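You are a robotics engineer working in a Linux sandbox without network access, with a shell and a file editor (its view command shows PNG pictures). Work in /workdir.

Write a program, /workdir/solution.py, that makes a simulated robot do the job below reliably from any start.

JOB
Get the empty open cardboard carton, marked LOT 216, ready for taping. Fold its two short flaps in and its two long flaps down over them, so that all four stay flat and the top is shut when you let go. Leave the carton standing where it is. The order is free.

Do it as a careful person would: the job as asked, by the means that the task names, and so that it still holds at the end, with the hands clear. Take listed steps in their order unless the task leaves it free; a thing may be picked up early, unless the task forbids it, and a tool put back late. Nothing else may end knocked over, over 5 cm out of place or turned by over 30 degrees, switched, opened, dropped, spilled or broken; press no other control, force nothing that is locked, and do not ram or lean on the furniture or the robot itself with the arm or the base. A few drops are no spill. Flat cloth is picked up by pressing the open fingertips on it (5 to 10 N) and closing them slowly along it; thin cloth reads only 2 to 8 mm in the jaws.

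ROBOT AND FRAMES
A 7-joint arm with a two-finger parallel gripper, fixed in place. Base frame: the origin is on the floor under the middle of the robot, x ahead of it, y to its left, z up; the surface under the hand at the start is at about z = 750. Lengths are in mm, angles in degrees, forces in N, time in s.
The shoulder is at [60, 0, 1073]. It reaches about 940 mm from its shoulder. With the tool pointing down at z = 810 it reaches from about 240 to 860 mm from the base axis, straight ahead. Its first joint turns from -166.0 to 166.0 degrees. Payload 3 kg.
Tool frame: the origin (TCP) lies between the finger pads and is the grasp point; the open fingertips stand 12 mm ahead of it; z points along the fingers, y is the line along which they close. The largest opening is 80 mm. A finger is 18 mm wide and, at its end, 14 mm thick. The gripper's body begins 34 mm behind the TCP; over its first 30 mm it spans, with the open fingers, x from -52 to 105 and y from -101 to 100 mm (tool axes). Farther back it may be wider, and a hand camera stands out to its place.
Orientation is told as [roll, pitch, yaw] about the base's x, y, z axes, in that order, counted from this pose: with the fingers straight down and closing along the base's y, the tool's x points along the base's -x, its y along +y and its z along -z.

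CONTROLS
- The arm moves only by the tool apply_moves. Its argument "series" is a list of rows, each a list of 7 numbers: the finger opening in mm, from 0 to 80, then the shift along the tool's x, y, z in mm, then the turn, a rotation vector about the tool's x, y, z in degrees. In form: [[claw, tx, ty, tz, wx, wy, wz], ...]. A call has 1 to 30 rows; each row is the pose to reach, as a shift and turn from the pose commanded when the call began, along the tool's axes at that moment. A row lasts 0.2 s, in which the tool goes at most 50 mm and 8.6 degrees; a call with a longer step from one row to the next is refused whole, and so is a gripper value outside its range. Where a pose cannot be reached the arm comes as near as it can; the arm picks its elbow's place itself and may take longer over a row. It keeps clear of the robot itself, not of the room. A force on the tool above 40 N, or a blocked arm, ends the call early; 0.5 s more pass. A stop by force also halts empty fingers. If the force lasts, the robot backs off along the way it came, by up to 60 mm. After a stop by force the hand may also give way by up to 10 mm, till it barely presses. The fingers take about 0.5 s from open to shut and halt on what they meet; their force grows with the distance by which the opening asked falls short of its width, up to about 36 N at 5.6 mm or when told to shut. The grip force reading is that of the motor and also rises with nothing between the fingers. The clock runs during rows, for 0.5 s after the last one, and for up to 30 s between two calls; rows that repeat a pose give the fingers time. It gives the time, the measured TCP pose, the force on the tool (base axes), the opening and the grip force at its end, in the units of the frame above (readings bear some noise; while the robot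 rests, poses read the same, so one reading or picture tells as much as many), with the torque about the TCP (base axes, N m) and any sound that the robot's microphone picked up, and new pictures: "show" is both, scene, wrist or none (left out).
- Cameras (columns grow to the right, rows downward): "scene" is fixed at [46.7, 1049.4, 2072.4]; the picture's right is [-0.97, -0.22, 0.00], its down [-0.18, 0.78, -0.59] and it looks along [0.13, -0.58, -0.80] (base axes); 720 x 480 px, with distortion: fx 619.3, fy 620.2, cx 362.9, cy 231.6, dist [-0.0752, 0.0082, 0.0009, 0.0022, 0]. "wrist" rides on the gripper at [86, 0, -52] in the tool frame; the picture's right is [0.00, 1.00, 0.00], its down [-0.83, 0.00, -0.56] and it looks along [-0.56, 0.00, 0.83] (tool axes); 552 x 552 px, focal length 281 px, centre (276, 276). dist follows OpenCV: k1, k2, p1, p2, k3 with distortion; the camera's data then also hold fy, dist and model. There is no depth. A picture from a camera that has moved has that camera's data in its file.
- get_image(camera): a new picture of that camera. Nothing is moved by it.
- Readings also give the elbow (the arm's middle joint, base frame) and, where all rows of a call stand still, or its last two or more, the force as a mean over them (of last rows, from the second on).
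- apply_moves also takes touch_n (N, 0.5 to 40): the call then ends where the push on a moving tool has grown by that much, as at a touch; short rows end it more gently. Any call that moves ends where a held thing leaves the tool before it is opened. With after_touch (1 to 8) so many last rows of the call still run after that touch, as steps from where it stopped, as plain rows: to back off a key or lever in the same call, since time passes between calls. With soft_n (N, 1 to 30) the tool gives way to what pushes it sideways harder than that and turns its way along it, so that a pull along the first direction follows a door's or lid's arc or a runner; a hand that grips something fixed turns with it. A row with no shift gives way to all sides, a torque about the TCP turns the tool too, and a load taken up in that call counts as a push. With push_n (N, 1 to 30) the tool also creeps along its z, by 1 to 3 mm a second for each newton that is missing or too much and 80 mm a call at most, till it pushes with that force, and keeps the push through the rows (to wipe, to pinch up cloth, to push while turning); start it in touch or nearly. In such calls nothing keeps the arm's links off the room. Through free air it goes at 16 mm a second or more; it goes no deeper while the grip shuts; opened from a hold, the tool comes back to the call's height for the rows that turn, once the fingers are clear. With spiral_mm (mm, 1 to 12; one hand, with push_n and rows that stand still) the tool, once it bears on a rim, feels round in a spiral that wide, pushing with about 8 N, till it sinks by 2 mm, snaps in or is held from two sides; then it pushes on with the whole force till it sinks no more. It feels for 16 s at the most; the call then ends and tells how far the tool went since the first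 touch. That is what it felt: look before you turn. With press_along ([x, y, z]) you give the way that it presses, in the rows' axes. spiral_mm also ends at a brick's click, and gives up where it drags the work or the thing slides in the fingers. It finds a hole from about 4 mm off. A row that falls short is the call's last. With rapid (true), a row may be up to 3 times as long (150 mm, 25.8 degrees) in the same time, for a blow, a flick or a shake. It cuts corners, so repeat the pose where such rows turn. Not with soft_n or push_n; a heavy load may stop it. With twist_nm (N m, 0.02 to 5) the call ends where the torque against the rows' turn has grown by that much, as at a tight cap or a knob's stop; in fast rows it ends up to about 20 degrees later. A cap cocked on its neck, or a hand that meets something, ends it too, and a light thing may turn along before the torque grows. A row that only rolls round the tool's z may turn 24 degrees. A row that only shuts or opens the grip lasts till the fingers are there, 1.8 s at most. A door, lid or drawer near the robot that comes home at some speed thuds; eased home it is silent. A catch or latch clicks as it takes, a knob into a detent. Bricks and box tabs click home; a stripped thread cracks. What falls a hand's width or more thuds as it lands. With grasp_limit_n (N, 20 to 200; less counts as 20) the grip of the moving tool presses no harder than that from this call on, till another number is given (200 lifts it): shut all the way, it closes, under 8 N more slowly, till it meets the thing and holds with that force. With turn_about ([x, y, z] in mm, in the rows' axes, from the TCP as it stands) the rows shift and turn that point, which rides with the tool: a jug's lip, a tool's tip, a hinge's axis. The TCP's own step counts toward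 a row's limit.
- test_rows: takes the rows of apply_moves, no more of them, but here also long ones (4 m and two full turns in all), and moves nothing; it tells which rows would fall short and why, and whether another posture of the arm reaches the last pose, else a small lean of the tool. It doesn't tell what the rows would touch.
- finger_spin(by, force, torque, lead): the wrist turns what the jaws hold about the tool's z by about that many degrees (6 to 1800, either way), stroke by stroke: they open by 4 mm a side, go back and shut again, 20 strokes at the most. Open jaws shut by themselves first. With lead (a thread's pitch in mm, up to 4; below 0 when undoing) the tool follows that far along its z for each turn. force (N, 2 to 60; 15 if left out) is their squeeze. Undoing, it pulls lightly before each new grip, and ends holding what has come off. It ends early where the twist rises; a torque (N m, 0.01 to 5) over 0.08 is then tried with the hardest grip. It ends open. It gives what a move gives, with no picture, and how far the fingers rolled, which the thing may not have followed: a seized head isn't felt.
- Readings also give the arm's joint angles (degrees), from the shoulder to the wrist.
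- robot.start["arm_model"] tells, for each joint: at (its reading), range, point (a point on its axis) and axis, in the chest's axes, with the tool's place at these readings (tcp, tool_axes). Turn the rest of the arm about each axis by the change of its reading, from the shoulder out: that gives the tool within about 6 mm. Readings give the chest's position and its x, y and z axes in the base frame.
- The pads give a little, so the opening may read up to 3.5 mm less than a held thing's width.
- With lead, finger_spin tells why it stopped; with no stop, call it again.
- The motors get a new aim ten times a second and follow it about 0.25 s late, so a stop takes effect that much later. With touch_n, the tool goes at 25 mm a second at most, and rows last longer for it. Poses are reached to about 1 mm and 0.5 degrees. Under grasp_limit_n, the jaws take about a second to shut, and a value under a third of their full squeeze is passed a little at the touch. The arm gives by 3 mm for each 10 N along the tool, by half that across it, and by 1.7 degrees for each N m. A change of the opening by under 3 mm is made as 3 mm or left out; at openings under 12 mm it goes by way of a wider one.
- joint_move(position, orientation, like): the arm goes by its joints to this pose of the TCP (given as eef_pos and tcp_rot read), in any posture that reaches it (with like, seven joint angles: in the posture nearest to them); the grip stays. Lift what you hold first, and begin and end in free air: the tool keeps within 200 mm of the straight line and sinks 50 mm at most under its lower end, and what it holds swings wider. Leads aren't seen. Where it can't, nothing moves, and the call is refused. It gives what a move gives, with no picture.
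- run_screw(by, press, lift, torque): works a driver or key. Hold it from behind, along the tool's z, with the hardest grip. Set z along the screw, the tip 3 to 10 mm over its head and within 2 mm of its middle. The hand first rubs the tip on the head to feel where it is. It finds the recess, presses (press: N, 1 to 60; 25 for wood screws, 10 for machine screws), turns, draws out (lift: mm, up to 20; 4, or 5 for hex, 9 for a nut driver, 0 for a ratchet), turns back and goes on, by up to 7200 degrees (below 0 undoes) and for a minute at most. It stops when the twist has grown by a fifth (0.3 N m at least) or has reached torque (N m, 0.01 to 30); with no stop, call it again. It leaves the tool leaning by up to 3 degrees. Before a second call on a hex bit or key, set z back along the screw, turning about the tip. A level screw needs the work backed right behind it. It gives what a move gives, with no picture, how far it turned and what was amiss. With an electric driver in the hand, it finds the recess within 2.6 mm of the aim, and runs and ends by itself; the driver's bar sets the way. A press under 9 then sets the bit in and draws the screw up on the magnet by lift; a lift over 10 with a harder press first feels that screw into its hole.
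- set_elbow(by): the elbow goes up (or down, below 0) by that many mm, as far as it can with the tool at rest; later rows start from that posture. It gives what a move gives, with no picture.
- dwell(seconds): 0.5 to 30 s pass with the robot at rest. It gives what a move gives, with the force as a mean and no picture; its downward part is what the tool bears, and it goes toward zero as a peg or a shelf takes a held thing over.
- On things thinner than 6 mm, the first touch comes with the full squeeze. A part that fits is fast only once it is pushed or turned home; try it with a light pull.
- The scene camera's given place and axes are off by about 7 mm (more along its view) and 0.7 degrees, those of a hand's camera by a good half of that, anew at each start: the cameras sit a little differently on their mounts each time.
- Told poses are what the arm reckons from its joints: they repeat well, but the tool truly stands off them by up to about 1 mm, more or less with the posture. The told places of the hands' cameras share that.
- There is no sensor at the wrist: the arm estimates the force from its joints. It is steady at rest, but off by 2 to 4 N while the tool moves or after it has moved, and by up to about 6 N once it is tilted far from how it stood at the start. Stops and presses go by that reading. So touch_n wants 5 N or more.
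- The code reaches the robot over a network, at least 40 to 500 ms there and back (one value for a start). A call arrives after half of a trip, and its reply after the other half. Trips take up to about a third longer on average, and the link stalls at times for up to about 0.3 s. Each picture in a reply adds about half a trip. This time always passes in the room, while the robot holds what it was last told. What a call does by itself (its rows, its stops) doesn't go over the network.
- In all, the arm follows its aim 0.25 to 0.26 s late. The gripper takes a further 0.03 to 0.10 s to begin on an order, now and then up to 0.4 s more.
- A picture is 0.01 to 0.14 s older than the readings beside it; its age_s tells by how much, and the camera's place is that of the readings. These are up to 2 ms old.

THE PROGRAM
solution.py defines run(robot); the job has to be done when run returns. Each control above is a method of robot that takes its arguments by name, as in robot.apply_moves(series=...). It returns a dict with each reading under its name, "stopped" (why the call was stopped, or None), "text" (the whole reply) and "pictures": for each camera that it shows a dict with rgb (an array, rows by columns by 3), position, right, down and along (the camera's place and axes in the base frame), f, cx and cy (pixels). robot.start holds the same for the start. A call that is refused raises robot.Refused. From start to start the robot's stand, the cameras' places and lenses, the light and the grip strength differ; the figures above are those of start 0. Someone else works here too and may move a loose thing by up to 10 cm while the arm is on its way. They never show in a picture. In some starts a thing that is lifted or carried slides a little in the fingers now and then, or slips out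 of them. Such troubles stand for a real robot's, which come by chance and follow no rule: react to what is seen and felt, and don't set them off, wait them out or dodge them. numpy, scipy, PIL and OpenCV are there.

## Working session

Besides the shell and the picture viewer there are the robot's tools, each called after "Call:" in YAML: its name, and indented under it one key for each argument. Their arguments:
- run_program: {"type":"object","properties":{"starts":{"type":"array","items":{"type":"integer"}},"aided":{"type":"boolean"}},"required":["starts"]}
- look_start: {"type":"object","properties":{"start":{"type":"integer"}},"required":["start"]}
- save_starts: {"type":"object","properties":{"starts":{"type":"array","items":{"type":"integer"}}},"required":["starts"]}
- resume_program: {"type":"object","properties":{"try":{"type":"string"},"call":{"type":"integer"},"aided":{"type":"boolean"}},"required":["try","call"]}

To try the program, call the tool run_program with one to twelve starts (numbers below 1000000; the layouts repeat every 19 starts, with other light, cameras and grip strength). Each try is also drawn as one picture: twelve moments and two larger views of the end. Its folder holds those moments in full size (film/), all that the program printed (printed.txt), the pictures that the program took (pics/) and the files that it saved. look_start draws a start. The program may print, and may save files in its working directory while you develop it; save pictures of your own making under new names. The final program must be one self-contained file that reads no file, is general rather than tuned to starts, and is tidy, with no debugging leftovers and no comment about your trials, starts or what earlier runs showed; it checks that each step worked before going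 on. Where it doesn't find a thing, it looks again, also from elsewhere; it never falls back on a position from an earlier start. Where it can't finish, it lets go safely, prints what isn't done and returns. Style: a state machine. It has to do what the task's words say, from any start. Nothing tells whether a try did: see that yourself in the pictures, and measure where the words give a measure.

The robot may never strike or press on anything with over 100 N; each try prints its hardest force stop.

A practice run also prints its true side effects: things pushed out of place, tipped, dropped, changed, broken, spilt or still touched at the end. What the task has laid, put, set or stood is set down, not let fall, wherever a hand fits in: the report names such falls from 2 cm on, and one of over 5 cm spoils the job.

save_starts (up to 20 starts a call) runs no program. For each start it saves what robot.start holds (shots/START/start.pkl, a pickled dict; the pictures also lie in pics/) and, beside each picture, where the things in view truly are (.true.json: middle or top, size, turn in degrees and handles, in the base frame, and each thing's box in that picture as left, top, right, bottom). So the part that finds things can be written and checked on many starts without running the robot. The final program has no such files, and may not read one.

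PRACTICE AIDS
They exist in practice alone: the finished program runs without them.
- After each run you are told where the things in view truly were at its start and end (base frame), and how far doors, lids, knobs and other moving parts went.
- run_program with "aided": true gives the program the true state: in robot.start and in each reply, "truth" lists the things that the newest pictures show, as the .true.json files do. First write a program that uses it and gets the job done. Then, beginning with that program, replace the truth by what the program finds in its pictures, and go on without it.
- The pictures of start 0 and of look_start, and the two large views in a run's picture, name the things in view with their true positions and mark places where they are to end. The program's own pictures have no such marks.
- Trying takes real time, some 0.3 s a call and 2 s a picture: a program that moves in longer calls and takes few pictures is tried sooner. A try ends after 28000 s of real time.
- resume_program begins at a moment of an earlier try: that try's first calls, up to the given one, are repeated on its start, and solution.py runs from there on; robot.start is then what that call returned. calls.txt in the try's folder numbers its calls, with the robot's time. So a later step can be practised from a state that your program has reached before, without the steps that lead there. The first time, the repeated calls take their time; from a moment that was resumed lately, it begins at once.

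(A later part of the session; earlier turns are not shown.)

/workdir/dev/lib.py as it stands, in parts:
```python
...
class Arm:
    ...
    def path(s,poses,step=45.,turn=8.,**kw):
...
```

Call:
run_program:
  starts: [12,13,14,15,16,17,18,19,20,22]
  aided: true

```text
start 12: the program ran to its end; ended at 71 s after 23 calls; force stops 0; side effects: none; picture: runs/007_start12/film.png
truly, at the start (base frame, mm): short carton flap middle [188.0, 618.0, 1044.0], turned to 120.1 degrees (shut 0.0, open 120.0); short carton flap middle [562.0, 244.0, 1044.0], turned to 120.1 degrees (shut 0.0, open 120.0); long carton flap middle [270.0, 327.0, 1049.0], turned to 120.1 degrees (shut 0.0, open 120.0); long carton flap middle [480.0, 536.0, 1049.0], turned to 120.1 degrees (shut 0.0, open 120.0)
truly, at the end (base frame, mm): long carton flap middle [333.0, 389.0, 998.0], turned to -0.2 degrees (shut 0.0, open 120.0); long carton flap middle [417.0, 473.0, 998.0], turned to -0.2 degrees (shut 0.0, open 120.0)
truly, parts that move: short carton flap turns from 0 (shut) to 120 (open) degrees: 120.1 at the start, 120.1 to 120.1 on the way, 120.1 at the end; short carton flap turns from 0 (shut) to 120 (open) degrees: 120.1 at the start, -1.2 to 120.1 on the way, -1.2 at the end; long carton flap turns from 0 (shut) to 120 (open) degrees: 120.1 at the start, -0.2 to 120.4 on the way, -0.2 at the end; long carton flap turns from 0 (shut) to 120 (open) degrees: 120.1 at the start, -0.2 to 120.3 on the way, -0.2 at the end; short carton flap turns from 0 (shut) to 120 (open) degrees: 120.2 at the start, -1 to 120.2 on the way, -1 at the end
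su [120.1, 120.1, 120.1, 120.1] [0. 0.]
   !! heard thud
rim 0 [540.9, 264.4, 1007.7] [1.9, -1.4, 1.0] [120.2, -0.6, 120.2, 120.2]
s+ [120.2, -0.6, 120.2, 120.2] [0. 0.]
   !! heard thud
s- [-0.6, -0.8, 120.3, 120.3] [0. 0.]
flat [397.0, 452.9, 1011.9] [-0.4, 0.5, 0.4]
l+ [-0.8, -1.0, 120.4, -0.2] [0. 0.]
   !! heard thud
flat [352.4, 409.3, 1011.9] [0.6, -0.1, 0.0]
l- [-0.2, -0.2] [0. 0.]

start 13: the program ran to its end; ended at 67 s after 23 calls; force stops 0; side effects: none; picture: runs/007_start13/film.png
truly, at the start (base frame, mm): short carton flap middle [188.0, 618.0, 1044.0], turned to 120.1 degrees (shut 0.0, open 120.0); short carton flap middle [562.0, 244.0, 1044.0], turned to 120.1 degrees (shut 0.0, open 120.0); long carton flap middle [270.0, 327.0, 1049.0], turned to 120.1 degrees (shut 0.0, open 120.0); long carton flap middle [480.0, 536.0, 1049.0], turned to 120.1 degrees (shut 0.0, open 120.0)
truly, at the end (base frame, mm): long carton flap middle [333.0, 389.0, 998.0], turned to -0.2 degrees (shut 0.0, open 120.0); long carton flap middle [417.0, 473.0, 998.0], turned to -0.2 degrees (shut 0.0, open 120.0)
truly, parts that move: short carton flap turns from 0 (shut) to 120 (open) degrees: 120.1 at the start, -2.3 to 120.2 on the way, -2.3 at the end; short carton flap turns from 0 (shut) to 120 (open) degrees: 120.1 at the start, -1.9 to 120.1 on the way, -1.9 at the end; long carton flap turns from 0 (shut) to 120 (open) degrees: 120.1 at the start, -0.2 to 120.4 on the way, -0.2 at the end; long carton flap turns from 0 (shut) to 120 (open) degrees: 120.1 at the start, -0.2 to 120.3 on the way, -0.2 at the end; short carton flap turns from 0 (shut) to 120 (open) degrees: -1.6 at the start, -1.7 to -1.6 on the way,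 -1.7 at the end
su [120.1, 120.1, 120.1, 120.1] [0. 0.]
   !! heard thud
rim 0 [540.2, 265.5, 1008.5] [-0.9, -0.8, 2.0] [120.2, -0.1, 120.2, 120.2]
s+ [120.2, -1.4, 120.2, 120.2] [0. 0.]
   !! heard thud
s- [-1.9, -1.6, 120.3, 120.3] [0. 0.]
flat [397.4, 453.7, 1012.8] [-1.1, -1.5, 2.5]
l+ [-2.1, -1.8, 120.4, -0.2] [0. 0.]
   !! heard thud
flat [352.4, 409.7, 1012.6] [-0.5, -0.2, 2.2]
l- [-0.2, -0.2] [0. 0.]

start 14: the program ran to its end; ended at 69 s after 23 calls; force stops 0; side effects: none; picture: runs/007_start14/film.png
truly, at the start (base frame, mm): short carton flap middle [188.0, 618.0, 1044.0], turned to 120.1 degrees (shut 0.0, open 120.0); short carton flap middle [562.0, 244.0, 1044.0], turned to 120.1 degrees (shut 0.0, open 120.0); long carton flap middle [270.0, 327.0, 1049.0], turned to 120.1 degrees (shut 0.0, open 120.0); long carton flap middle [480.0, 536.0, 1049.0], turned to 120.1 degrees (shut 0.0, open 120.0)
truly, at the end (base frame, mm): long carton flap middle [333.0, 389.0, 998.0], turned to -0.2 degrees (shut 0.0, open 120.0); long carton flap middle [417.0, 473.0, 998.0], turned to -0.2 degrees (shut 0.0, open 120.0)
truly, parts that move: short carton flap turns from 0 (shut) to 120 (open) degrees: 120.1 at the start, -0.7 to 120.2 on the way, -0.7 at the end; short carton flap turns from 0 (shut) to 120 (open) degrees: 120.1 at the start, -1.2 to 120.1 on the way, -1.2 at the end; long carton flap turns from 0 (shut) to 120 (open) degrees: 120.1 at the start, -0.2 to 120.4 on the way, -0.2 at the end; long carton flap turns from 0 (shut) to 120 (open) degrees: 120.1 at the start, -0.2 to 120.3 on the way, -0.2 at the end; tape brake turns from 0 (shut) to 7 (open) degrees: -0 at the start, -0 to -0 on the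 way, -0 at the end; short carton flap turns from 0 (shut) to 120 (open) degrees: -0.8 at the start, -0.9 to -0.8 on the way, -0.9 at the end; pressure roller turns from 0 (shut) to 360 (open) degrees: 0 at the start, 0 to 0 on the way, 0 at the end; tape hub turns from 0 (shut) to 360 (open) degrees: 0 at the start, 0 to 0 on the way, 0 at the end
su [120.1, 120.1, 120.1, 120.1] [0. 0.]
   !! heard thud
rim 0 [540.4, 265.2, 1008.1] [-0.9, 0.1, 0.4] [120.2, 0.1, 120.2, 120.2]
s+ [120.2, -0.8, 120.2, 120.2] [0. 0.]
   !! heard thud
s- [-0.7, -1.0, 120.3, 120.3] [0. 0.]
   !! heard thud
flat [396.9, 453.1, 1012.0] [-0.3, 0.0, 0.3]
l+ [-0.9, -1.2, 120.4, -0.2] [0. 0.]
   !! heard thud
flat [352.9, 409.1, 1012.0] [0.2, -0.6, 0.4]
l- [-0.2, -0.2] [0. 0.]

start 15: the program ran to its end; ended at 71 s after 23 calls; force stops 0; side effects: none; picture: runs/007_start15/film.png
truly, at the start (base frame, mm): short carton flap middle [188.0, 618.0, 1044.0], turned to 120.1 degrees (shut 0.0, open 120.0); short carton flap middle [562.0, 245.0, 1044.0], turned to 120.1 degrees (shut 0.0, open 120.0); long carton flap middle [270.0, 327.0, 1049.0], turned to 120.1 degrees (shut 0.0, open 120.0); long carton flap middle [479.0, 536.0, 1049.0], turned to 120.1 degrees (shut 0.0, open 120.0); empty carton middle [375.0, 431.0, 874.0], turned -45.0 degrees
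truly, at the end (base frame, mm): long carton flap middle [333.0, 389.0, 998.0], turned to -0.2 degrees (shut 0.0, open 120.0); long carton flap middle [417.0, 474.0, 998.0], turned to -0.2 degrees (shut 0.0, open 120.0)
truly, parts that move: short carton flap turns from 0 (shut) to 120 (open) degrees: 120.1 at the start, -1.3 to 120.2 on the way, -1.3 at the end; short carton flap turns from 0 (shut) to 120 (open) degrees: 120.1 at the start, -1.9 to 120.1 on the way, -1.9 at the end; long carton flap turns from 0 (shut) to 120 (open) degrees: 120.1 at the start, -0.2 to 120.4 on the way, -0.2 at the end; long carton flap turns from 0 (shut) to 120 (open) degrees: 120.1 at the start, -0.2 to 120.3 on the way, -0.2 at the end
su [120.1, 120.1, 120.1, 120.1] [-0.5  0.5]
   !! heard thud
rim -4 [537.5, 267.7, 1007.6] [0.4, -1.0, 1.0] [120.2, -0.8, 120.2, 120.2]
s+ [120.2, -1.3, 120.2, 120.2] [-0.5  0.5]
   !! heard thud
s- [-0.9, -1.5, 120.3, 120.3] [-0.5  0.5]
flat [396.8, 453.7, 1012.0] [-0.7, -1.0, 0.7]
l+ [-1.1, -1.7, 120.4, -0.2] [-0.5  0.5]
   !! heard thud
flat [351.9, 408.9, 1011.7] [-0.3, -0.7, 0.2]
l- [-0.2, -0.2] [-0.5  0.5]

start 16: the program ran to its end; ended at 76 s after 23 calls; force stops 0; side effects: none; picture: runs/007_start16/film.png
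truly, at the start (base frame, mm): short carton flap middle [188.0, 618.0, 1044.0], turned to 120.1 degrees (shut 0.0, open 120.0); short carton flap middle [562.0, 244.0, 1044.0], turned to 120.1 degrees (shut 0.0, open 120.0); long carton flap middle [270.0, 327.0, 1049.0], turned to 120.1 degrees (shut 0.0, open 120.0); long carton flap middle [480.0, 536.0, 1049.0], turned to 120.1 degrees (shut 0.0, open 120.0)
truly, at the end (base frame, mm): short carton flap middle [250.0, 556.0, 992.0], turned to -1.9 degrees (shut 0.0, open 120.0); long carton flap middle [333.0, 389.0, 998.0], turned to -0.2 degrees (shut 0.0, open 120.0); long carton flap middle [417.0, 473.0, 998.0], turned to -0.2 degrees (shut 0.0, open 120.0)
truly, parts that move: short carton flap turns from 0 (shut) to 120 (open) degrees: 120.1 at the start, -1.9 to 120.1 on the way, -1.9 at the end; short carton flap turns from 0 (shut) to 120 (open) degrees: 120.1 at the start, -2 to 120.1 on the way, -2 at the end; long carton flap turns from 0 (shut) to 120 (open) degrees: 120.1 at the start, -0.2 to 120.4 on the way, -0.2 at the end; long carton flap turns from 0 (shut) to 120 (open) degrees: 120.1 at the start, -0.2 to 120.3 on the way, -0.2 at the end; short carton flap turns from 0 (shut) to 120 (open) degrees: 120.2 at the start, -1.7 to 120.2 on the way, -1.7 at the end; pressure roller turns from 0 (shut) to 360 (open) degrees: 0 at the start, 0 to 0 on the way, 0 at the end; tape hub turns from 0 (shut) to 360 (open) degrees: 0 at the start, 0 to 0 on the way, 0 at the end; tape brake turns from 0 (shut) to 7 (open) degrees: -0 at the start, -0 to -0 on the way, -0 at the end
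su [120.1, 120.1, 120.1, 120.1] [0. 0.]
   !! heard thud
rim 4 [543.3, 262.3, 1008.1] [-0.2, -0.5, 2.7] [120.2, -1.4, 120.2, 120.2]
s+ [120.2, -1.5, 120.2, 120.2] [0. 0.]
   !! heard thud
s- [-1.5, -1.6, 120.3, 120.3] [0. 0.]
   !! heard thud
flat [397.1, 453.4, 1012.1] [-0.4, -0.6, 2.0]
l+ [-1.7, -1.8, 120.4, -0.2] [0. 0.]
   !! heard thud
flat [352.6, 409.0, 1012.2] [0.5, -0.9, 0.8]
l- [-1.9, -0.2, -0.2] [0. 0.]

start 17: the program ran to its end; ended at 66 s after 23 calls; force stops 0; side effects: none; picture: runs/007_start17/film.png
truly, at the start (base frame, mm): short carton flap middle [188.0, 618.0, 1044.0], turned to 120.1 degrees (shut 0.0, open 120.0); short carton flap middle [562.0, 244.0, 1044.0], turned to 120.1 degrees (shut 0.0, open 120.0); long carton flap middle [270.0, 327.0, 1049.0], turned to 120.1 degrees (shut 0.0, open 120.0); long carton flap middle [480.0, 536.0, 1049.0], turned to 120.1 degrees (shut 0.0, open 120.0)
truly, at the end (base frame, mm): long carton flap middle [333.0, 389.0, 998.0], turned to -0.2 degrees (shut 0.0, open 120.0); long carton flap middle [417.0, 473.0, 998.0], turned to -0.2 degrees (shut 0.0, open 120.0)
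truly, parts that move: short carton flap turns from 0 (shut) to 120 (open) degrees: 120.1 at the start, -2.4 to 120.2 on the way, -2.4 at the end; short carton flap turns from 0 (shut) to 120 (open) degrees: 120.1 at the start, -3.4 to 120.1 on the way, -3.4 at the end; long carton flap turns from 0 (shut) to 120 (open) degrees: 120.1 at the start, -0.2 to 120.4 on the way, -0.2 at the end; long carton flap turns from 0 (shut) to 120 (open) degrees: 120.1 at the start, -0.2 to 120.3 on the way, -0.2 at the end
su [120.1, 120.1, 120.1, 120.1] [0. 0.]
   !! heard thud
rim -8 [535.0, 270.9, 1008.2] [-0.2, 0.7, 1.9] [120.2, -2.9, 120.2, 120.2]
s+ [120.2, -2.9, 120.2, 120.2] [0. 0.]
   !! heard thud
s- [-2.0, -3.0, 120.3, 120.3] [0. 0.]
   !! heard thud
flat [397.4, 453.9, 1012.3] [-0.5, -1.0, 2.4]
l+ [-2.2, -3.2, 120.4, -0.2] [0. 0.]
   !! heard thud
flat [352.9, 409.4, 1012.3] [0.6, 0.5, 2.0]
l- [-0.2, -0.2] [0. 0.]

start 18: the program ran to its end; ended at 72 s after 23 calls; force stops 0; side effects: none; picture: runs/007_start18/film.png
truly, at the start (base frame, mm): short carton flap middle [188.0, 618.0, 1044.0], turned to 120.1 degrees (shut 0.0, open 120.0); short carton flap middle [562.0, 245.0, 1044.0], turned to 120.1 degrees (shut 0.0, open 120.0); long carton flap middle [270.0, 327.0, 1049.0], turned to 120.1 degrees (shut 0.0, open 120.0); long carton flap middle [479.0, 536.0, 1049.0], turned to 120.1 degrees (shut 0.0, open 120.0)
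truly, at the end (base frame, mm): long carton flap middle [333.0, 389.0, 998.0], turned to -0.2 degrees (shut 0.0, open 120.0); long carton flap middle [417.0, 474.0, 998.0], turned to -0.2 degrees (shut 0.0, open 120.0)
truly, parts that move: short carton flap turns from 0 (shut) to 120 (open) degrees: 120.1 at the start, 120.1 to 120.1 on the way, 120.1 at the end; short carton flap turns from 0 (shut) to 120 (open) degrees: 120.1 at the start, -1.5 to 120.1 on the way, -1.5 at the end; long carton flap turns from 0 (shut) to 120 (open) degrees: 120.1 at the start, -0.2 to 120.4 on the way, -0.2 at the end; long carton flap turns from 0 (shut) to 120 (open) degrees: 120.1 at the start, -0.2 to 120.3 on the way, -0.2 at the end; short carton flap turns from 0 (shut) to 120 (open) degrees: 120.2 at the start, -1.5 to 120.2 on the way, -1.5 at the end
su [120.1, 120.1, 120.1, 120.1] [0. 0.]
   !! heard thud
rim 0 [540.0, 265.6, 1007.8] [0.1, 0.7, 1.5] [120.2, -0.4, 120.2, 120.2]
s+ [120.2, -0.9, 120.2, 120.2] [0. 0.]
   !! heard thud
s- [-1.1, -1.1, 120.3, 120.3] [0. 0.]
flat [396.8, 453.2, 1011.9] [-0.7, -0.5, 1.6]
l+ [-1.3, -1.3, 120.4, -0.2] [0. 0.]
   !! heard thud
flat [352.0, 409.1, 1011.9] [-0.3, 0.3, 1.0]
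l- [-0.2, -0.2] [0. 0.]

start 19: the program ran to its end; ended at 68 s after 23 calls; force stops 0; side effects: none; picture: runs/007_start19/film.png
truly, at the start (base frame, mm): short carton flap middle [117.0, 618.0, 1044.0], turned to 120.1 degrees (shut 0.0, open 120.0); short carton flap middle [491.0, 244.0, 1044.0], turned to 120.1 degrees (shut 0.0, open 120.0); long carton flap middle [199.0, 327.0, 1049.0], turned to 120.1 degrees (shut 0.0, open 120.0); long carton flap middle [409.0, 536.0, 1049.0], turned to 120.1 degrees (shut 0.0, open 120.0)
truly, at the end (base frame, mm): long carton flap middle [262.0, 389.0, 998.0], turned to -0.2 degrees (shut 0.0, open 120.0); long carton flap middle [346.0, 473.0, 998.0], turned to -0.2 degrees (shut 0.0, open 120.0)
truly, parts that move: short carton flap turns from 0 (shut) to 120 (open) degrees: 120.1 at the start, -1.3 to 120.2 on the way, -1.3 at the end; short carton flap turns from 0 (shut) to 120 (open) degrees: 120.1 at the start, -0.9 to 120.1 on the way, -0.9 at the end; long carton flap turns from 0 (shut) to 120 (open) degrees: 120.1 at the start, -0.2 to 120.4 on the way, -0.2 at the end; long carton flap turns from 0 (shut) to 120 (open) degrees: 120.1 at the start, -0.2 to 120.3 on the way, -0.2 at the end; short carton flap turns from 0 (shut) to 120 (open) degrees: -1.4 at the start, -1.5 to -1.4 on the way, -1.5 at the end; short carton flap turns from 0 (shut) to 120 (open) degrees: -1.6 at the start, -1.7 to -1.6 on the way, -1.7 at the end
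su [120.1, 120.1, 120.1, 120.1] [0. 0.]
   !! heard thud
rim 0 [469.6, 265.0, 1008.0] [-0.8, -1.9, 1.5] [120.2, -0.2, 120.2, 120.2]
s+ [120.2, -0.5, 120.2, 120.2] [0. 0.]
   !! heard thud
s- [-1.3, -0.7, 120.3, 120.3] [0. 0.]
flat [326.4, 453.7, 1012.1] [-2.3, -1.1, -0.2]
l+ [-1.5, -0.9, 120.4, -0.2] [0. 0.]
flat [282.0, 409.2, 1012.3] [-1.5, -0.2, 0.5]
l- [-0.2, -0.2] [0. 0.]

start 20: the program ran to its end; ended at 66 s after 23 calls; force stops 0; side effects: none; picture: runs/007_start20/film.png
truly, at the start (base frame, mm): short carton flap middle [152.0, 583.0, 1044.0], turned to 120.1 degrees (shut 0.0, open 120.0); short carton flap middle [526.0, 209.0, 1044.0], turned to 120.1 degrees (shut 0.0, open 120.0); long carton flap middle [235.0, 291.0, 1049.0], turned to 120.1 degrees (shut 0.0, open 120.0); long carton flap middle [444.0, 501.0, 1049.0], turned to 120.1 degrees (shut 0.0, open 120.0); empty carton middle [339.0, 396.0, 874.0], turned -45.0 degrees
truly, at the end (base frame, mm): long carton flap middle [297.0, 354.0, 998.0], turned to -0.2 degrees (shut 0.0, open 120.0); long carton flap middle [381.0, 438.0, 998.0], turned to -0.2 degrees (shut 0.0, open 120.0)
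truly, parts that move: short carton flap turns from 0 (shut) to 120 (open) degrees: 120.1 at the start, -1.9 to 120.2 on the way, -1.9 at the end; short carton flap turns from 0 (shut) to 120 (open) degrees: 120.1 at the start, -2.5 to 120.1 on the way, -2.5 at the end; long carton flap turns from 0 (shut) to 120 (open) degrees: 120.1 at the start, -0.2 to 120.4 on the way, -0.2 at the end; long carton flap turns from 0 (shut) to 120 (open) degrees: 120.1 at the start, -0.2 to 120.3 on the way, -0.2 at the end
su [120.1, 120.1, 120.1, 120.1] [0. 0.]
   !! heard thud
rim -8 [499.3, 235.0, 1007.9] [-0.2, 1.8, 2.0] [120.2, -1.9, 120.2, 120.2]
s+ [120.2, -2.0, 120.2, 120.2] [0. 0.]
   !! heard thud
s- [-1.6, -2.1, 120.3, 120.3] [0. 0.]
   !! heard thud
flat [361.4, 418.6, 1012.0] [1.0, 2.1, 2.8]
l+ [-1.8, -2.3, 120.4, -0.2] [0. 0.]
   !! heard thud
flat [316.3, 373.4, 1012.0] [0.6, 2.8, 0.8]
l- [-0.2, -0.2] [0. 0.]

start 22: the program ran to its end; ended at 71 s after 23 calls; force stops 0; side effects: none; picture: runs/007_start22/film.png
truly, at the start (base frame, mm): short carton flap middle [117.0, 618.0, 1044.0], turned to 120.1 degrees (shut 0.0, open 120.0); short carton flap middle [491.0, 245.0, 1044.0], turned to 120.1 degrees (shut 0.0, open 120.0); long carton flap middle [199.0, 327.0, 1049.0], turned to 120.1 degrees (shut 0.0, open 120.0); long carton flap middle [409.0, 536.0, 1049.0], turned to 120.1 degrees (shut 0.0, open 120.0)
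truly, at the end (base frame, mm): long carton flap middle [262.0, 389.0, 998.0], turned to -0.2 degrees (shut 0.0, open 120.0); long carton flap middle [346.0, 473.0, 998.0], turned to -0.2 degrees (shut 0.0, open 120.0)
truly, parts that move: short carton flap turns from 0 (shut) to 120 (open) degrees: 120.1 at the start, -1.6 to 120.2 on the way, -1.6 at the end; short carton flap turns from 0 (shut) to 120 (open) degrees: 120.1 at the start, -1.6 to 120.1 on the way, -1.6 at the end; long carton flap turns from 0 (shut) to 120 (open) degrees: 120.1 at the start, -0.2 to 120.4 on the way, -0.2 at the end; long carton flap turns from 0 (shut) to 120 (open) degrees: 120.1 at the start, -0.2 to 120.3 on the way, -0.2 at the end; pressure roller turns from 0 (shut) to 360 (open) degrees: 0 at the start, 0 to 0 on the way, 0 at the end; tape hub turns from 0 (shut) to 360 (open) degrees: 0 at the start, 0 to 0 on the way, 0 at the end; tape brake turns from 0 (shut) to 7 (open) degrees: -0 at the start, -0 to -0 on the way, -0 at the end; short carton flap turns from 0 (shut) to 120 (open) degrees: -1.7 at the start, -1.8 to -1.7 on the way, -1.8 at the end
su [120.1, 120.1, 120.1, 120.1] [0. 0.]
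   !! heard thud
rim -4 [467.1, 267.7, 1007.8] [0.1, 0.2, 2.7] [120.2, -0.5, 120.2, 120.2]
s+ [120.2, -1.3, 120.2, 120.2] [0. 0.]
   !! heard thud
s- [-1.3, -1.4, 120.3, 120.3] [0. 0.]
   !! heard thud
flat [325.7, 453.5, 1012.2] [-1.4, 0.1, 2.5]
l+ [-1.6, -1.6, 120.4, -0.2] [0. 0.]
flat [282.0, 408.9, 1012.3] [-0.5, 0.3, 2.4]
l- [-0.2, -0.2] [0. 0.]
```

```bash
cd /workdir; cat > dev/vis.py <<'E'
from collections import namedtuple

import cv2
import numpy as np
from scipy.ndimage import map_coordinates
from scipy.optimize import minimize

UP = np.array([0.0, 0.0, 1.0])
BENCH_Z = 750.0
LENGTH, WIDTH, HEIGHT, CARD = 470.0, 237.0, 244.0, 4.0
Flap = namedtuple("Flap", "name out offset span length lift")
FLAPS = (
    Flap("first short flap", np.array([1.0, 0, 0]), LENGTH / 2, WIDTH - CARD, 115.0, 0.0),
    Flap("second short flap", np.array([-1.0, 0, 0]), LENGTH / 2, WIDTH - CARD, 115.0, 0.0),
    Flap("far long flap", np.array([0, 1.0, 0]), WIDTH / 2, LENGTH, 118.0, CARD),
    Flap("near long flap", np.array([0, -1.0, 0]), WIDTH / 2, LENGTH, 118.0, CARD),
)


def outline(angles, spacing):
    """Sample points, directions and owners of the carton's edges, and its panels."""
    edges, panels = [], []
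    for index, (flap, angle) in enumerate(zip(FLAPS, np.radians(angles))):
        along = np.cross(UP, flap.out)
        crease = flap.out * flap.offset + UP * flap.lift
        leaf = flap.length * (UP * np.sin(angle) - flap.out * np.cos(angle))
        wall = -UP * (HEIGHT + flap.lift)
        span = along * flap.span
        corner = crease - span / 2
        edges += [(corner + leaf, span, index), (corner, leaf, index), (corner + span, leaf, index),
                  (corner, span, RIM), (corner + wall, span, BODY), (corner, wall, BODY)]
        panels += [(corner, span, leaf), (corner, span, wall)]
    points, directions, owners = [], [], []
    for start, run, owner in edges:
        size = np.linalg.norm(run)
        count = max(2, round(size / spacing))
        points.append(start + np.outer((np.arange(count) + 0.5) / count, run))
        directions.append(np.tile(run / size, (count, 1)))
        owners.append(np.full(count, owner))
    return np.vstack(points), np.vstack(directions), np.concatenate(owners), np.array(panels)

RIM, BODY = 4, 5

def unhidden(points, panels, eye):
    corner, first, second = panels.transpose(1, 0, 2)
    normal = np.cross(first, second)
    rays = eye - points
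    rays /= np.linalg.norm(rays, axis=1, keepdims=True)
    offsets = points[:, None] - corner
    reach = -(offsets * normal).sum(-1) / (rays @ normal.T + 1e-9)
    hits = offsets + reach[..., None] * rays[:, None]
    inside = reach > 1.0
    for side in (first, second):
        share = (hits * side).sum(-1) / (side * side).sum(-1)
        inside &= (share > -0.01) & (share < 1.01)
    return ~inside.any(axis=1)


def turn_z(yaw):
    cos, sin = np.cos(np.radians(yaw)), np.sin(np.radians(yaw))
    return np.array([[cos, -sin, 0], [sin, cos, 0], [0, 0, 1]])

K=0.02
class View:
    def __init__(self, picture):
        self.eye = np.asarray(picture["position"], float)
        self.axes = np.array([picture[key] for key in ("right", "down", "along")], float)
        self.focal = np.array([picture["f"], picture.get("fy", picture["f"])], float)
        self.centre = np.array([picture["cx"], picture["cy"]], float) - 0.5
        self.dist = np.asarray(picture.get("dist", np.zeros(5)), float)
        image = np.log(cv2.GaussianBlur(np.float32(picture["rgb"]), (0, 0), 0.9) + 20)
        gx, gy = (cv2.Sobel(image, -1, *order, scale=1 / 8) for order in ((1, 0), (0, 1)))
        xx, yy, xy = (gx * gx).mean(2), (gy * gy).mean(2), (gx * gy).mean(2)
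        self.field = np.dstack([xx - yy, 2 * xy]) / (xx + yy + K ** 2)[..., None]
        self.blurred = {}

    def project(self, points):
        local = (points - self.eye) @ self.axes.T
        depth = np.maximum(local[..., 2], 1.0)
        x, y = np.clip(local[..., 0] / depth, -1.5, 1.5), np.clip(local[..., 1] / depth, -1.5, 1.5)
        k1, k2, p1, p2, k3 = self.dist
        r2 = x * x + y * y
        radial = 1 + r2 * (k1 + r2 * (k2 + r2 * k3))
        return np.stack([x * radial + 2 * p1 * x * y + p2 * (r2 + 2 * x * x),
                         y * radial + 2 * p2 * x * y + p1 * (r2 + 2 * y * y)], -1) * self.focal + self.centre

    def support(self, points, directions, blur):
        if blur not in self.blurred:
            self.blurred[blur] = cv2.GaussianBlur(self.field, (0, 0), blur)
        field = self.blurred[blur]
        pixels = self.project(points)
        dx, dy = np.moveaxis(self.project(points + directions) - pixels, -1, 0)
        where = [pixels[..., 1], pixels[..., 0]]
        even, odd = (map_coordinates(field[..., k], where, order=1) for k in (0, 1))
        return (even * (dy * dy - dx * dx) - odd * 2 * dx * dy) / (dx * dx + dy * dy + 1e-3)

    def framed(self, points):
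        pixels = self.project(points)
        return ((pixels >= 0) & (pixels < self.field.shape[1::-1])).all(-1)

    def visible_edges(self, pose, angles, spacing=12):
        points, directions, owners, panels = outline(angles, spacing)
        turn = turn_z(pose[3])
        keep = unhidden(points, panels, (self.eye - pose[:3]) @ turn) & self.framed(points @ turn.T + pose[:3])
        return points[keep], directions[keep], owners[keep]

    def match(self, pose, edges, blur):
        turn = turn_z(pose[3])
        return self.support(edges[0] @ turn.T + pose[:3], edges[1] @ turn.T, blur)


def refine(view, pose, angles, blurs=(4, 2, 1)):
    pose = np.array(pose, float)
    for blur in blurs:
        edges = view.visible_edges(pose, angles)
        if len(edges[0]) < 20:
            break
        simplex = pose + np.vstack([np.zeros(4), np.diag([2, 2, 2, 0.5]) * blur])
        pose = minimize(lambda p: -view.match(p, edges, blur).mean(), pose, method="Nelder-Mead",
                        options={"initial_simplex": simplex, "xatol": 0.1 * blur, "fatol": 1e-3}).x
    return pose


def quality(view, pose, angles):
    values = view.match(pose, view.visible_edges(pose, angles), 1)
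    return values.sum() / max(len(values), 150)


def search(view, angles, places, yaws, count=6):
    points, directions, owners, _ = outline(angles, 40)
    points, directions = points[owners != BODY], directions[owners != BODY]
    places = places[view.framed(places)]
    scores = np.array([view.support(places[:, None] + points @ turn_z(yaw).T, directions @ turn_z(yaw).T, 5).mean(1) for yaw in yaws])
    found = []
    for _ in range(count):
        row, column = np.unravel_index(scores.argmax(), scores.shape)
        pose = refine(view, [*places[column], yaws[row]], angles)
        found.append((quality(view, pose, angles), pose))
        scores[np.ix_(abs(yaws - yaws[row]) < 12, np.linalg.norm(places - places[column], axis=1) < 45)] = -1
    return sorted(found, key=lambda item: -item[0])


def grid(centre, radius, step):
    ticks = np.arange(-radius, radius + 1, step)
    shifts = np.array([[x, y, 0] for x in ticks for y in ticks if np.hypot(x, y) <= radius], float)
    return centre + shifts


def scan(view, pose, angles, index, trial):
    out = []
    for a in trial:
        guess = np.array(angles, float); guess[index] = a
        edges = view.visible_edges(pose, guess)
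        values = view.match(pose, edges, 1)
        out.append((values[edges[2] == index] - 0.15).sum())
    return np.array(out)
E
cat > dev/data.py <<'E'
import pickle,glob,json,numpy as np
def truth_state(tr,prev):
    """pose (x,y,z,yaw), angles in FLAPS order"""
    pose,ang=prev[0].copy(),prev[1].copy()
    lo=[np.array(t['pivot']) for t in tr if t['name'].startswith('long')]
    car=[t for t in tr if t['name']=='empty carton']
    if len(lo)==2:
        C=(lo[0]+lo[1])/2; d=lo[1]-lo[0]; pose=np.array([C[0],C[1],994,np.degrees(np.arctan2(d[1],d[0]))-90])
    if car: pose=np.array(car[0]['centre'][:2]+[994,car[0]['yaw']],float)
    y=np.radians(pose[3]); u=np.array([np.cos(y),np.sin(y),0]); v=np.array([-np.sin(y),np.cos(y),0])
    for t in tr:
        if 'flap' in t['name']:
            d=np.array(t['pivot'])-pose[:3]
            i=(0 if d@u>0 else 1) if t['name'][0]=='s' else (2 if d@v>0 else 3)
            ang[i]=t['now']
    return pose,ang
def runs(pat='runs/00[467]_*'):
    for d in sorted(glob.glob(pat)):
        try: L=pickle.load(open(d+'/log.pkl','rb'))
        except FileNotFoundError: continue
        st=(np.zeros(4),np.full(4,120.))
        out=[]
        for tag,o in L:
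            st=truth_state(o['truth'],st); out.append((tag,o,st[0],st[1]))
        yield d,out
E
cat > dev/t1.py <<'E'
import sys,time; sys.path.insert(0,'dev')
from vis import *; from data import *
np.set_printoptions(precision=1,suppress=True)
for s in range(19):
    d=pickle.load(open(f'shots/{s}/start.pkl','rb'))
    tp,ta=truth_state(json.load(open(f'shots/{s}/pics/000_scene.true.json'))['things'],(np.zeros(4),np.zeros(4)))
    t=time.time()
    v=View(d['pictures']['scene'])
    f=search(v,[120]*4,grid(np.array([60,0,994.]),800,20),np.arange(-90,90,5.))
    print(s,'%.1fs'%(time.time()-t),f[0][1]-tp,[(round(float(q),2),int(np.linalg.norm((p-tp)[:2]))) for q,p in f])
E
python3 dev/t1.py
```

```text
0 3.1s [ -8.5 -12.7 -18.7  -0.4] [(0.61, 15), (0.33, 900), (0.29, 37), (0.28, 39), (0.26, 104), (0.25, 176)]
1 3.1s [ 5.3  7.5 -0.  -0.8] [(0.65, 9), (0.34, 1060), (0.34, 976), (0.26, 716), (0.24, 451), (0.22, 264)]
2 1.8s [-9.2 -4.7  6.2 -0.7] [(0.73, 10), (0.42, 148), (0.36, 62), (0.35, 73), (0.28, 89), (0.27, 194)]
3 3.0s [-4.6 -1.2 -4.7 -0. ] [(0.71, 4), (0.33, 40), (0.33, 39), (0.33, 39), (0.31, 77), (0.2, 170)]
4 2.7s [ -8.1   3.6 -21.4  -0.6] [(0.7, 8), (0.36, 70), (0.34, 904), (0.25, 1164), (0.25, 1105), (0.25, 553)]
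5 3.3s [ 1.9 12.9 14.8  0.2] [(0.76, 13), (0.32, 1061), (0.29, 1321), (0.29, 1055), (0.27, 1290), (0.25, 1149)]
6 2.0s [-15.    2.8   3.6   0.8] [(0.73, 15), (0.36, 91), (0.32, 27), (0.27, 782), (0.27, 781), (0.24, 695)]
7 1.9s [ 9.1  3.3 -3.   0.2] [(0.7, 9), (0.7, 9), (0.32, 146), (0.27, 1089), (0.26, 687), (0.22, 1032)]
8 1.2s [ 2.  -0.5 -8.3 -0.1] [(0.74, 2), (0.74, 2), (0.74, 2), (0.26, 229), (0.24, 114), (0.17, 309)]
9 2.1s [  3.6   5.7 -18.7  -0.2] [(0.73, 6), (0.37, 65), (0.28, 943), (0.23, 56), (0.22, 206), (0.16, 611)]
10 2.7s [2.7 8.3 0.4 0.6] [(0.72, 8), (0.72, 8), (0.35, 63), (0.27, 1019), (0.23, 1192), (0.18, 962)]
11 1.3s [  4.1   6.2 -13.2   0.7] [(0.71, 7), (0.71, 7), (0.31, 134), (0.28, 352), (0.26, 362), (0.25, 120)]
12 2.5s [ 0.5 -2.1 -6.4  0.1] [(0.63, 2), (0.33, 778), (0.25, 114), (0.24, 681), (0.22, 752), (0.19, 127)]
13 2.1s [11.1 -1.8 -7.1 -0.1] [(0.66, 11), (0.3, 77), (0.28, 443), (0.27, 787), (0.23, 557), (0.18, 299)]
14 1.2s [-1.7 -9.  10.1 -0. ] [(0.75, 9), (0.75, 9), (0.75, 9), (0.75, 9), (0.3, 146), (0.21, 122)]
15 3.0s [-1.6  8.6  7.4 -0.1] [(0.74, 8), (0.33, 51), (0.32, 78), (0.3, 229), (0.29, 1133), (0.24, 1018)]
16 1.6s [19.9  5.8  8.2  0.8] [(0.66, 20), (0.34, 75), (0.23, 278), (0.22, 153), (0.2, 160), (0.12, 256)]
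17 3.3s [-5.5  7.2 17.2 -0.3] [(0.76, 9), (0.38, 234), (0.31, 343), (0.26, 296), (0.21, 223), (0.2, 297)]
18 2.4s [-17.7  -5.5   9.3   0.7] [(0.66, 18), (0.66, 18), (0.3, 79), (0.21, 139), (0.19, 112), (0.15, 532)]
```

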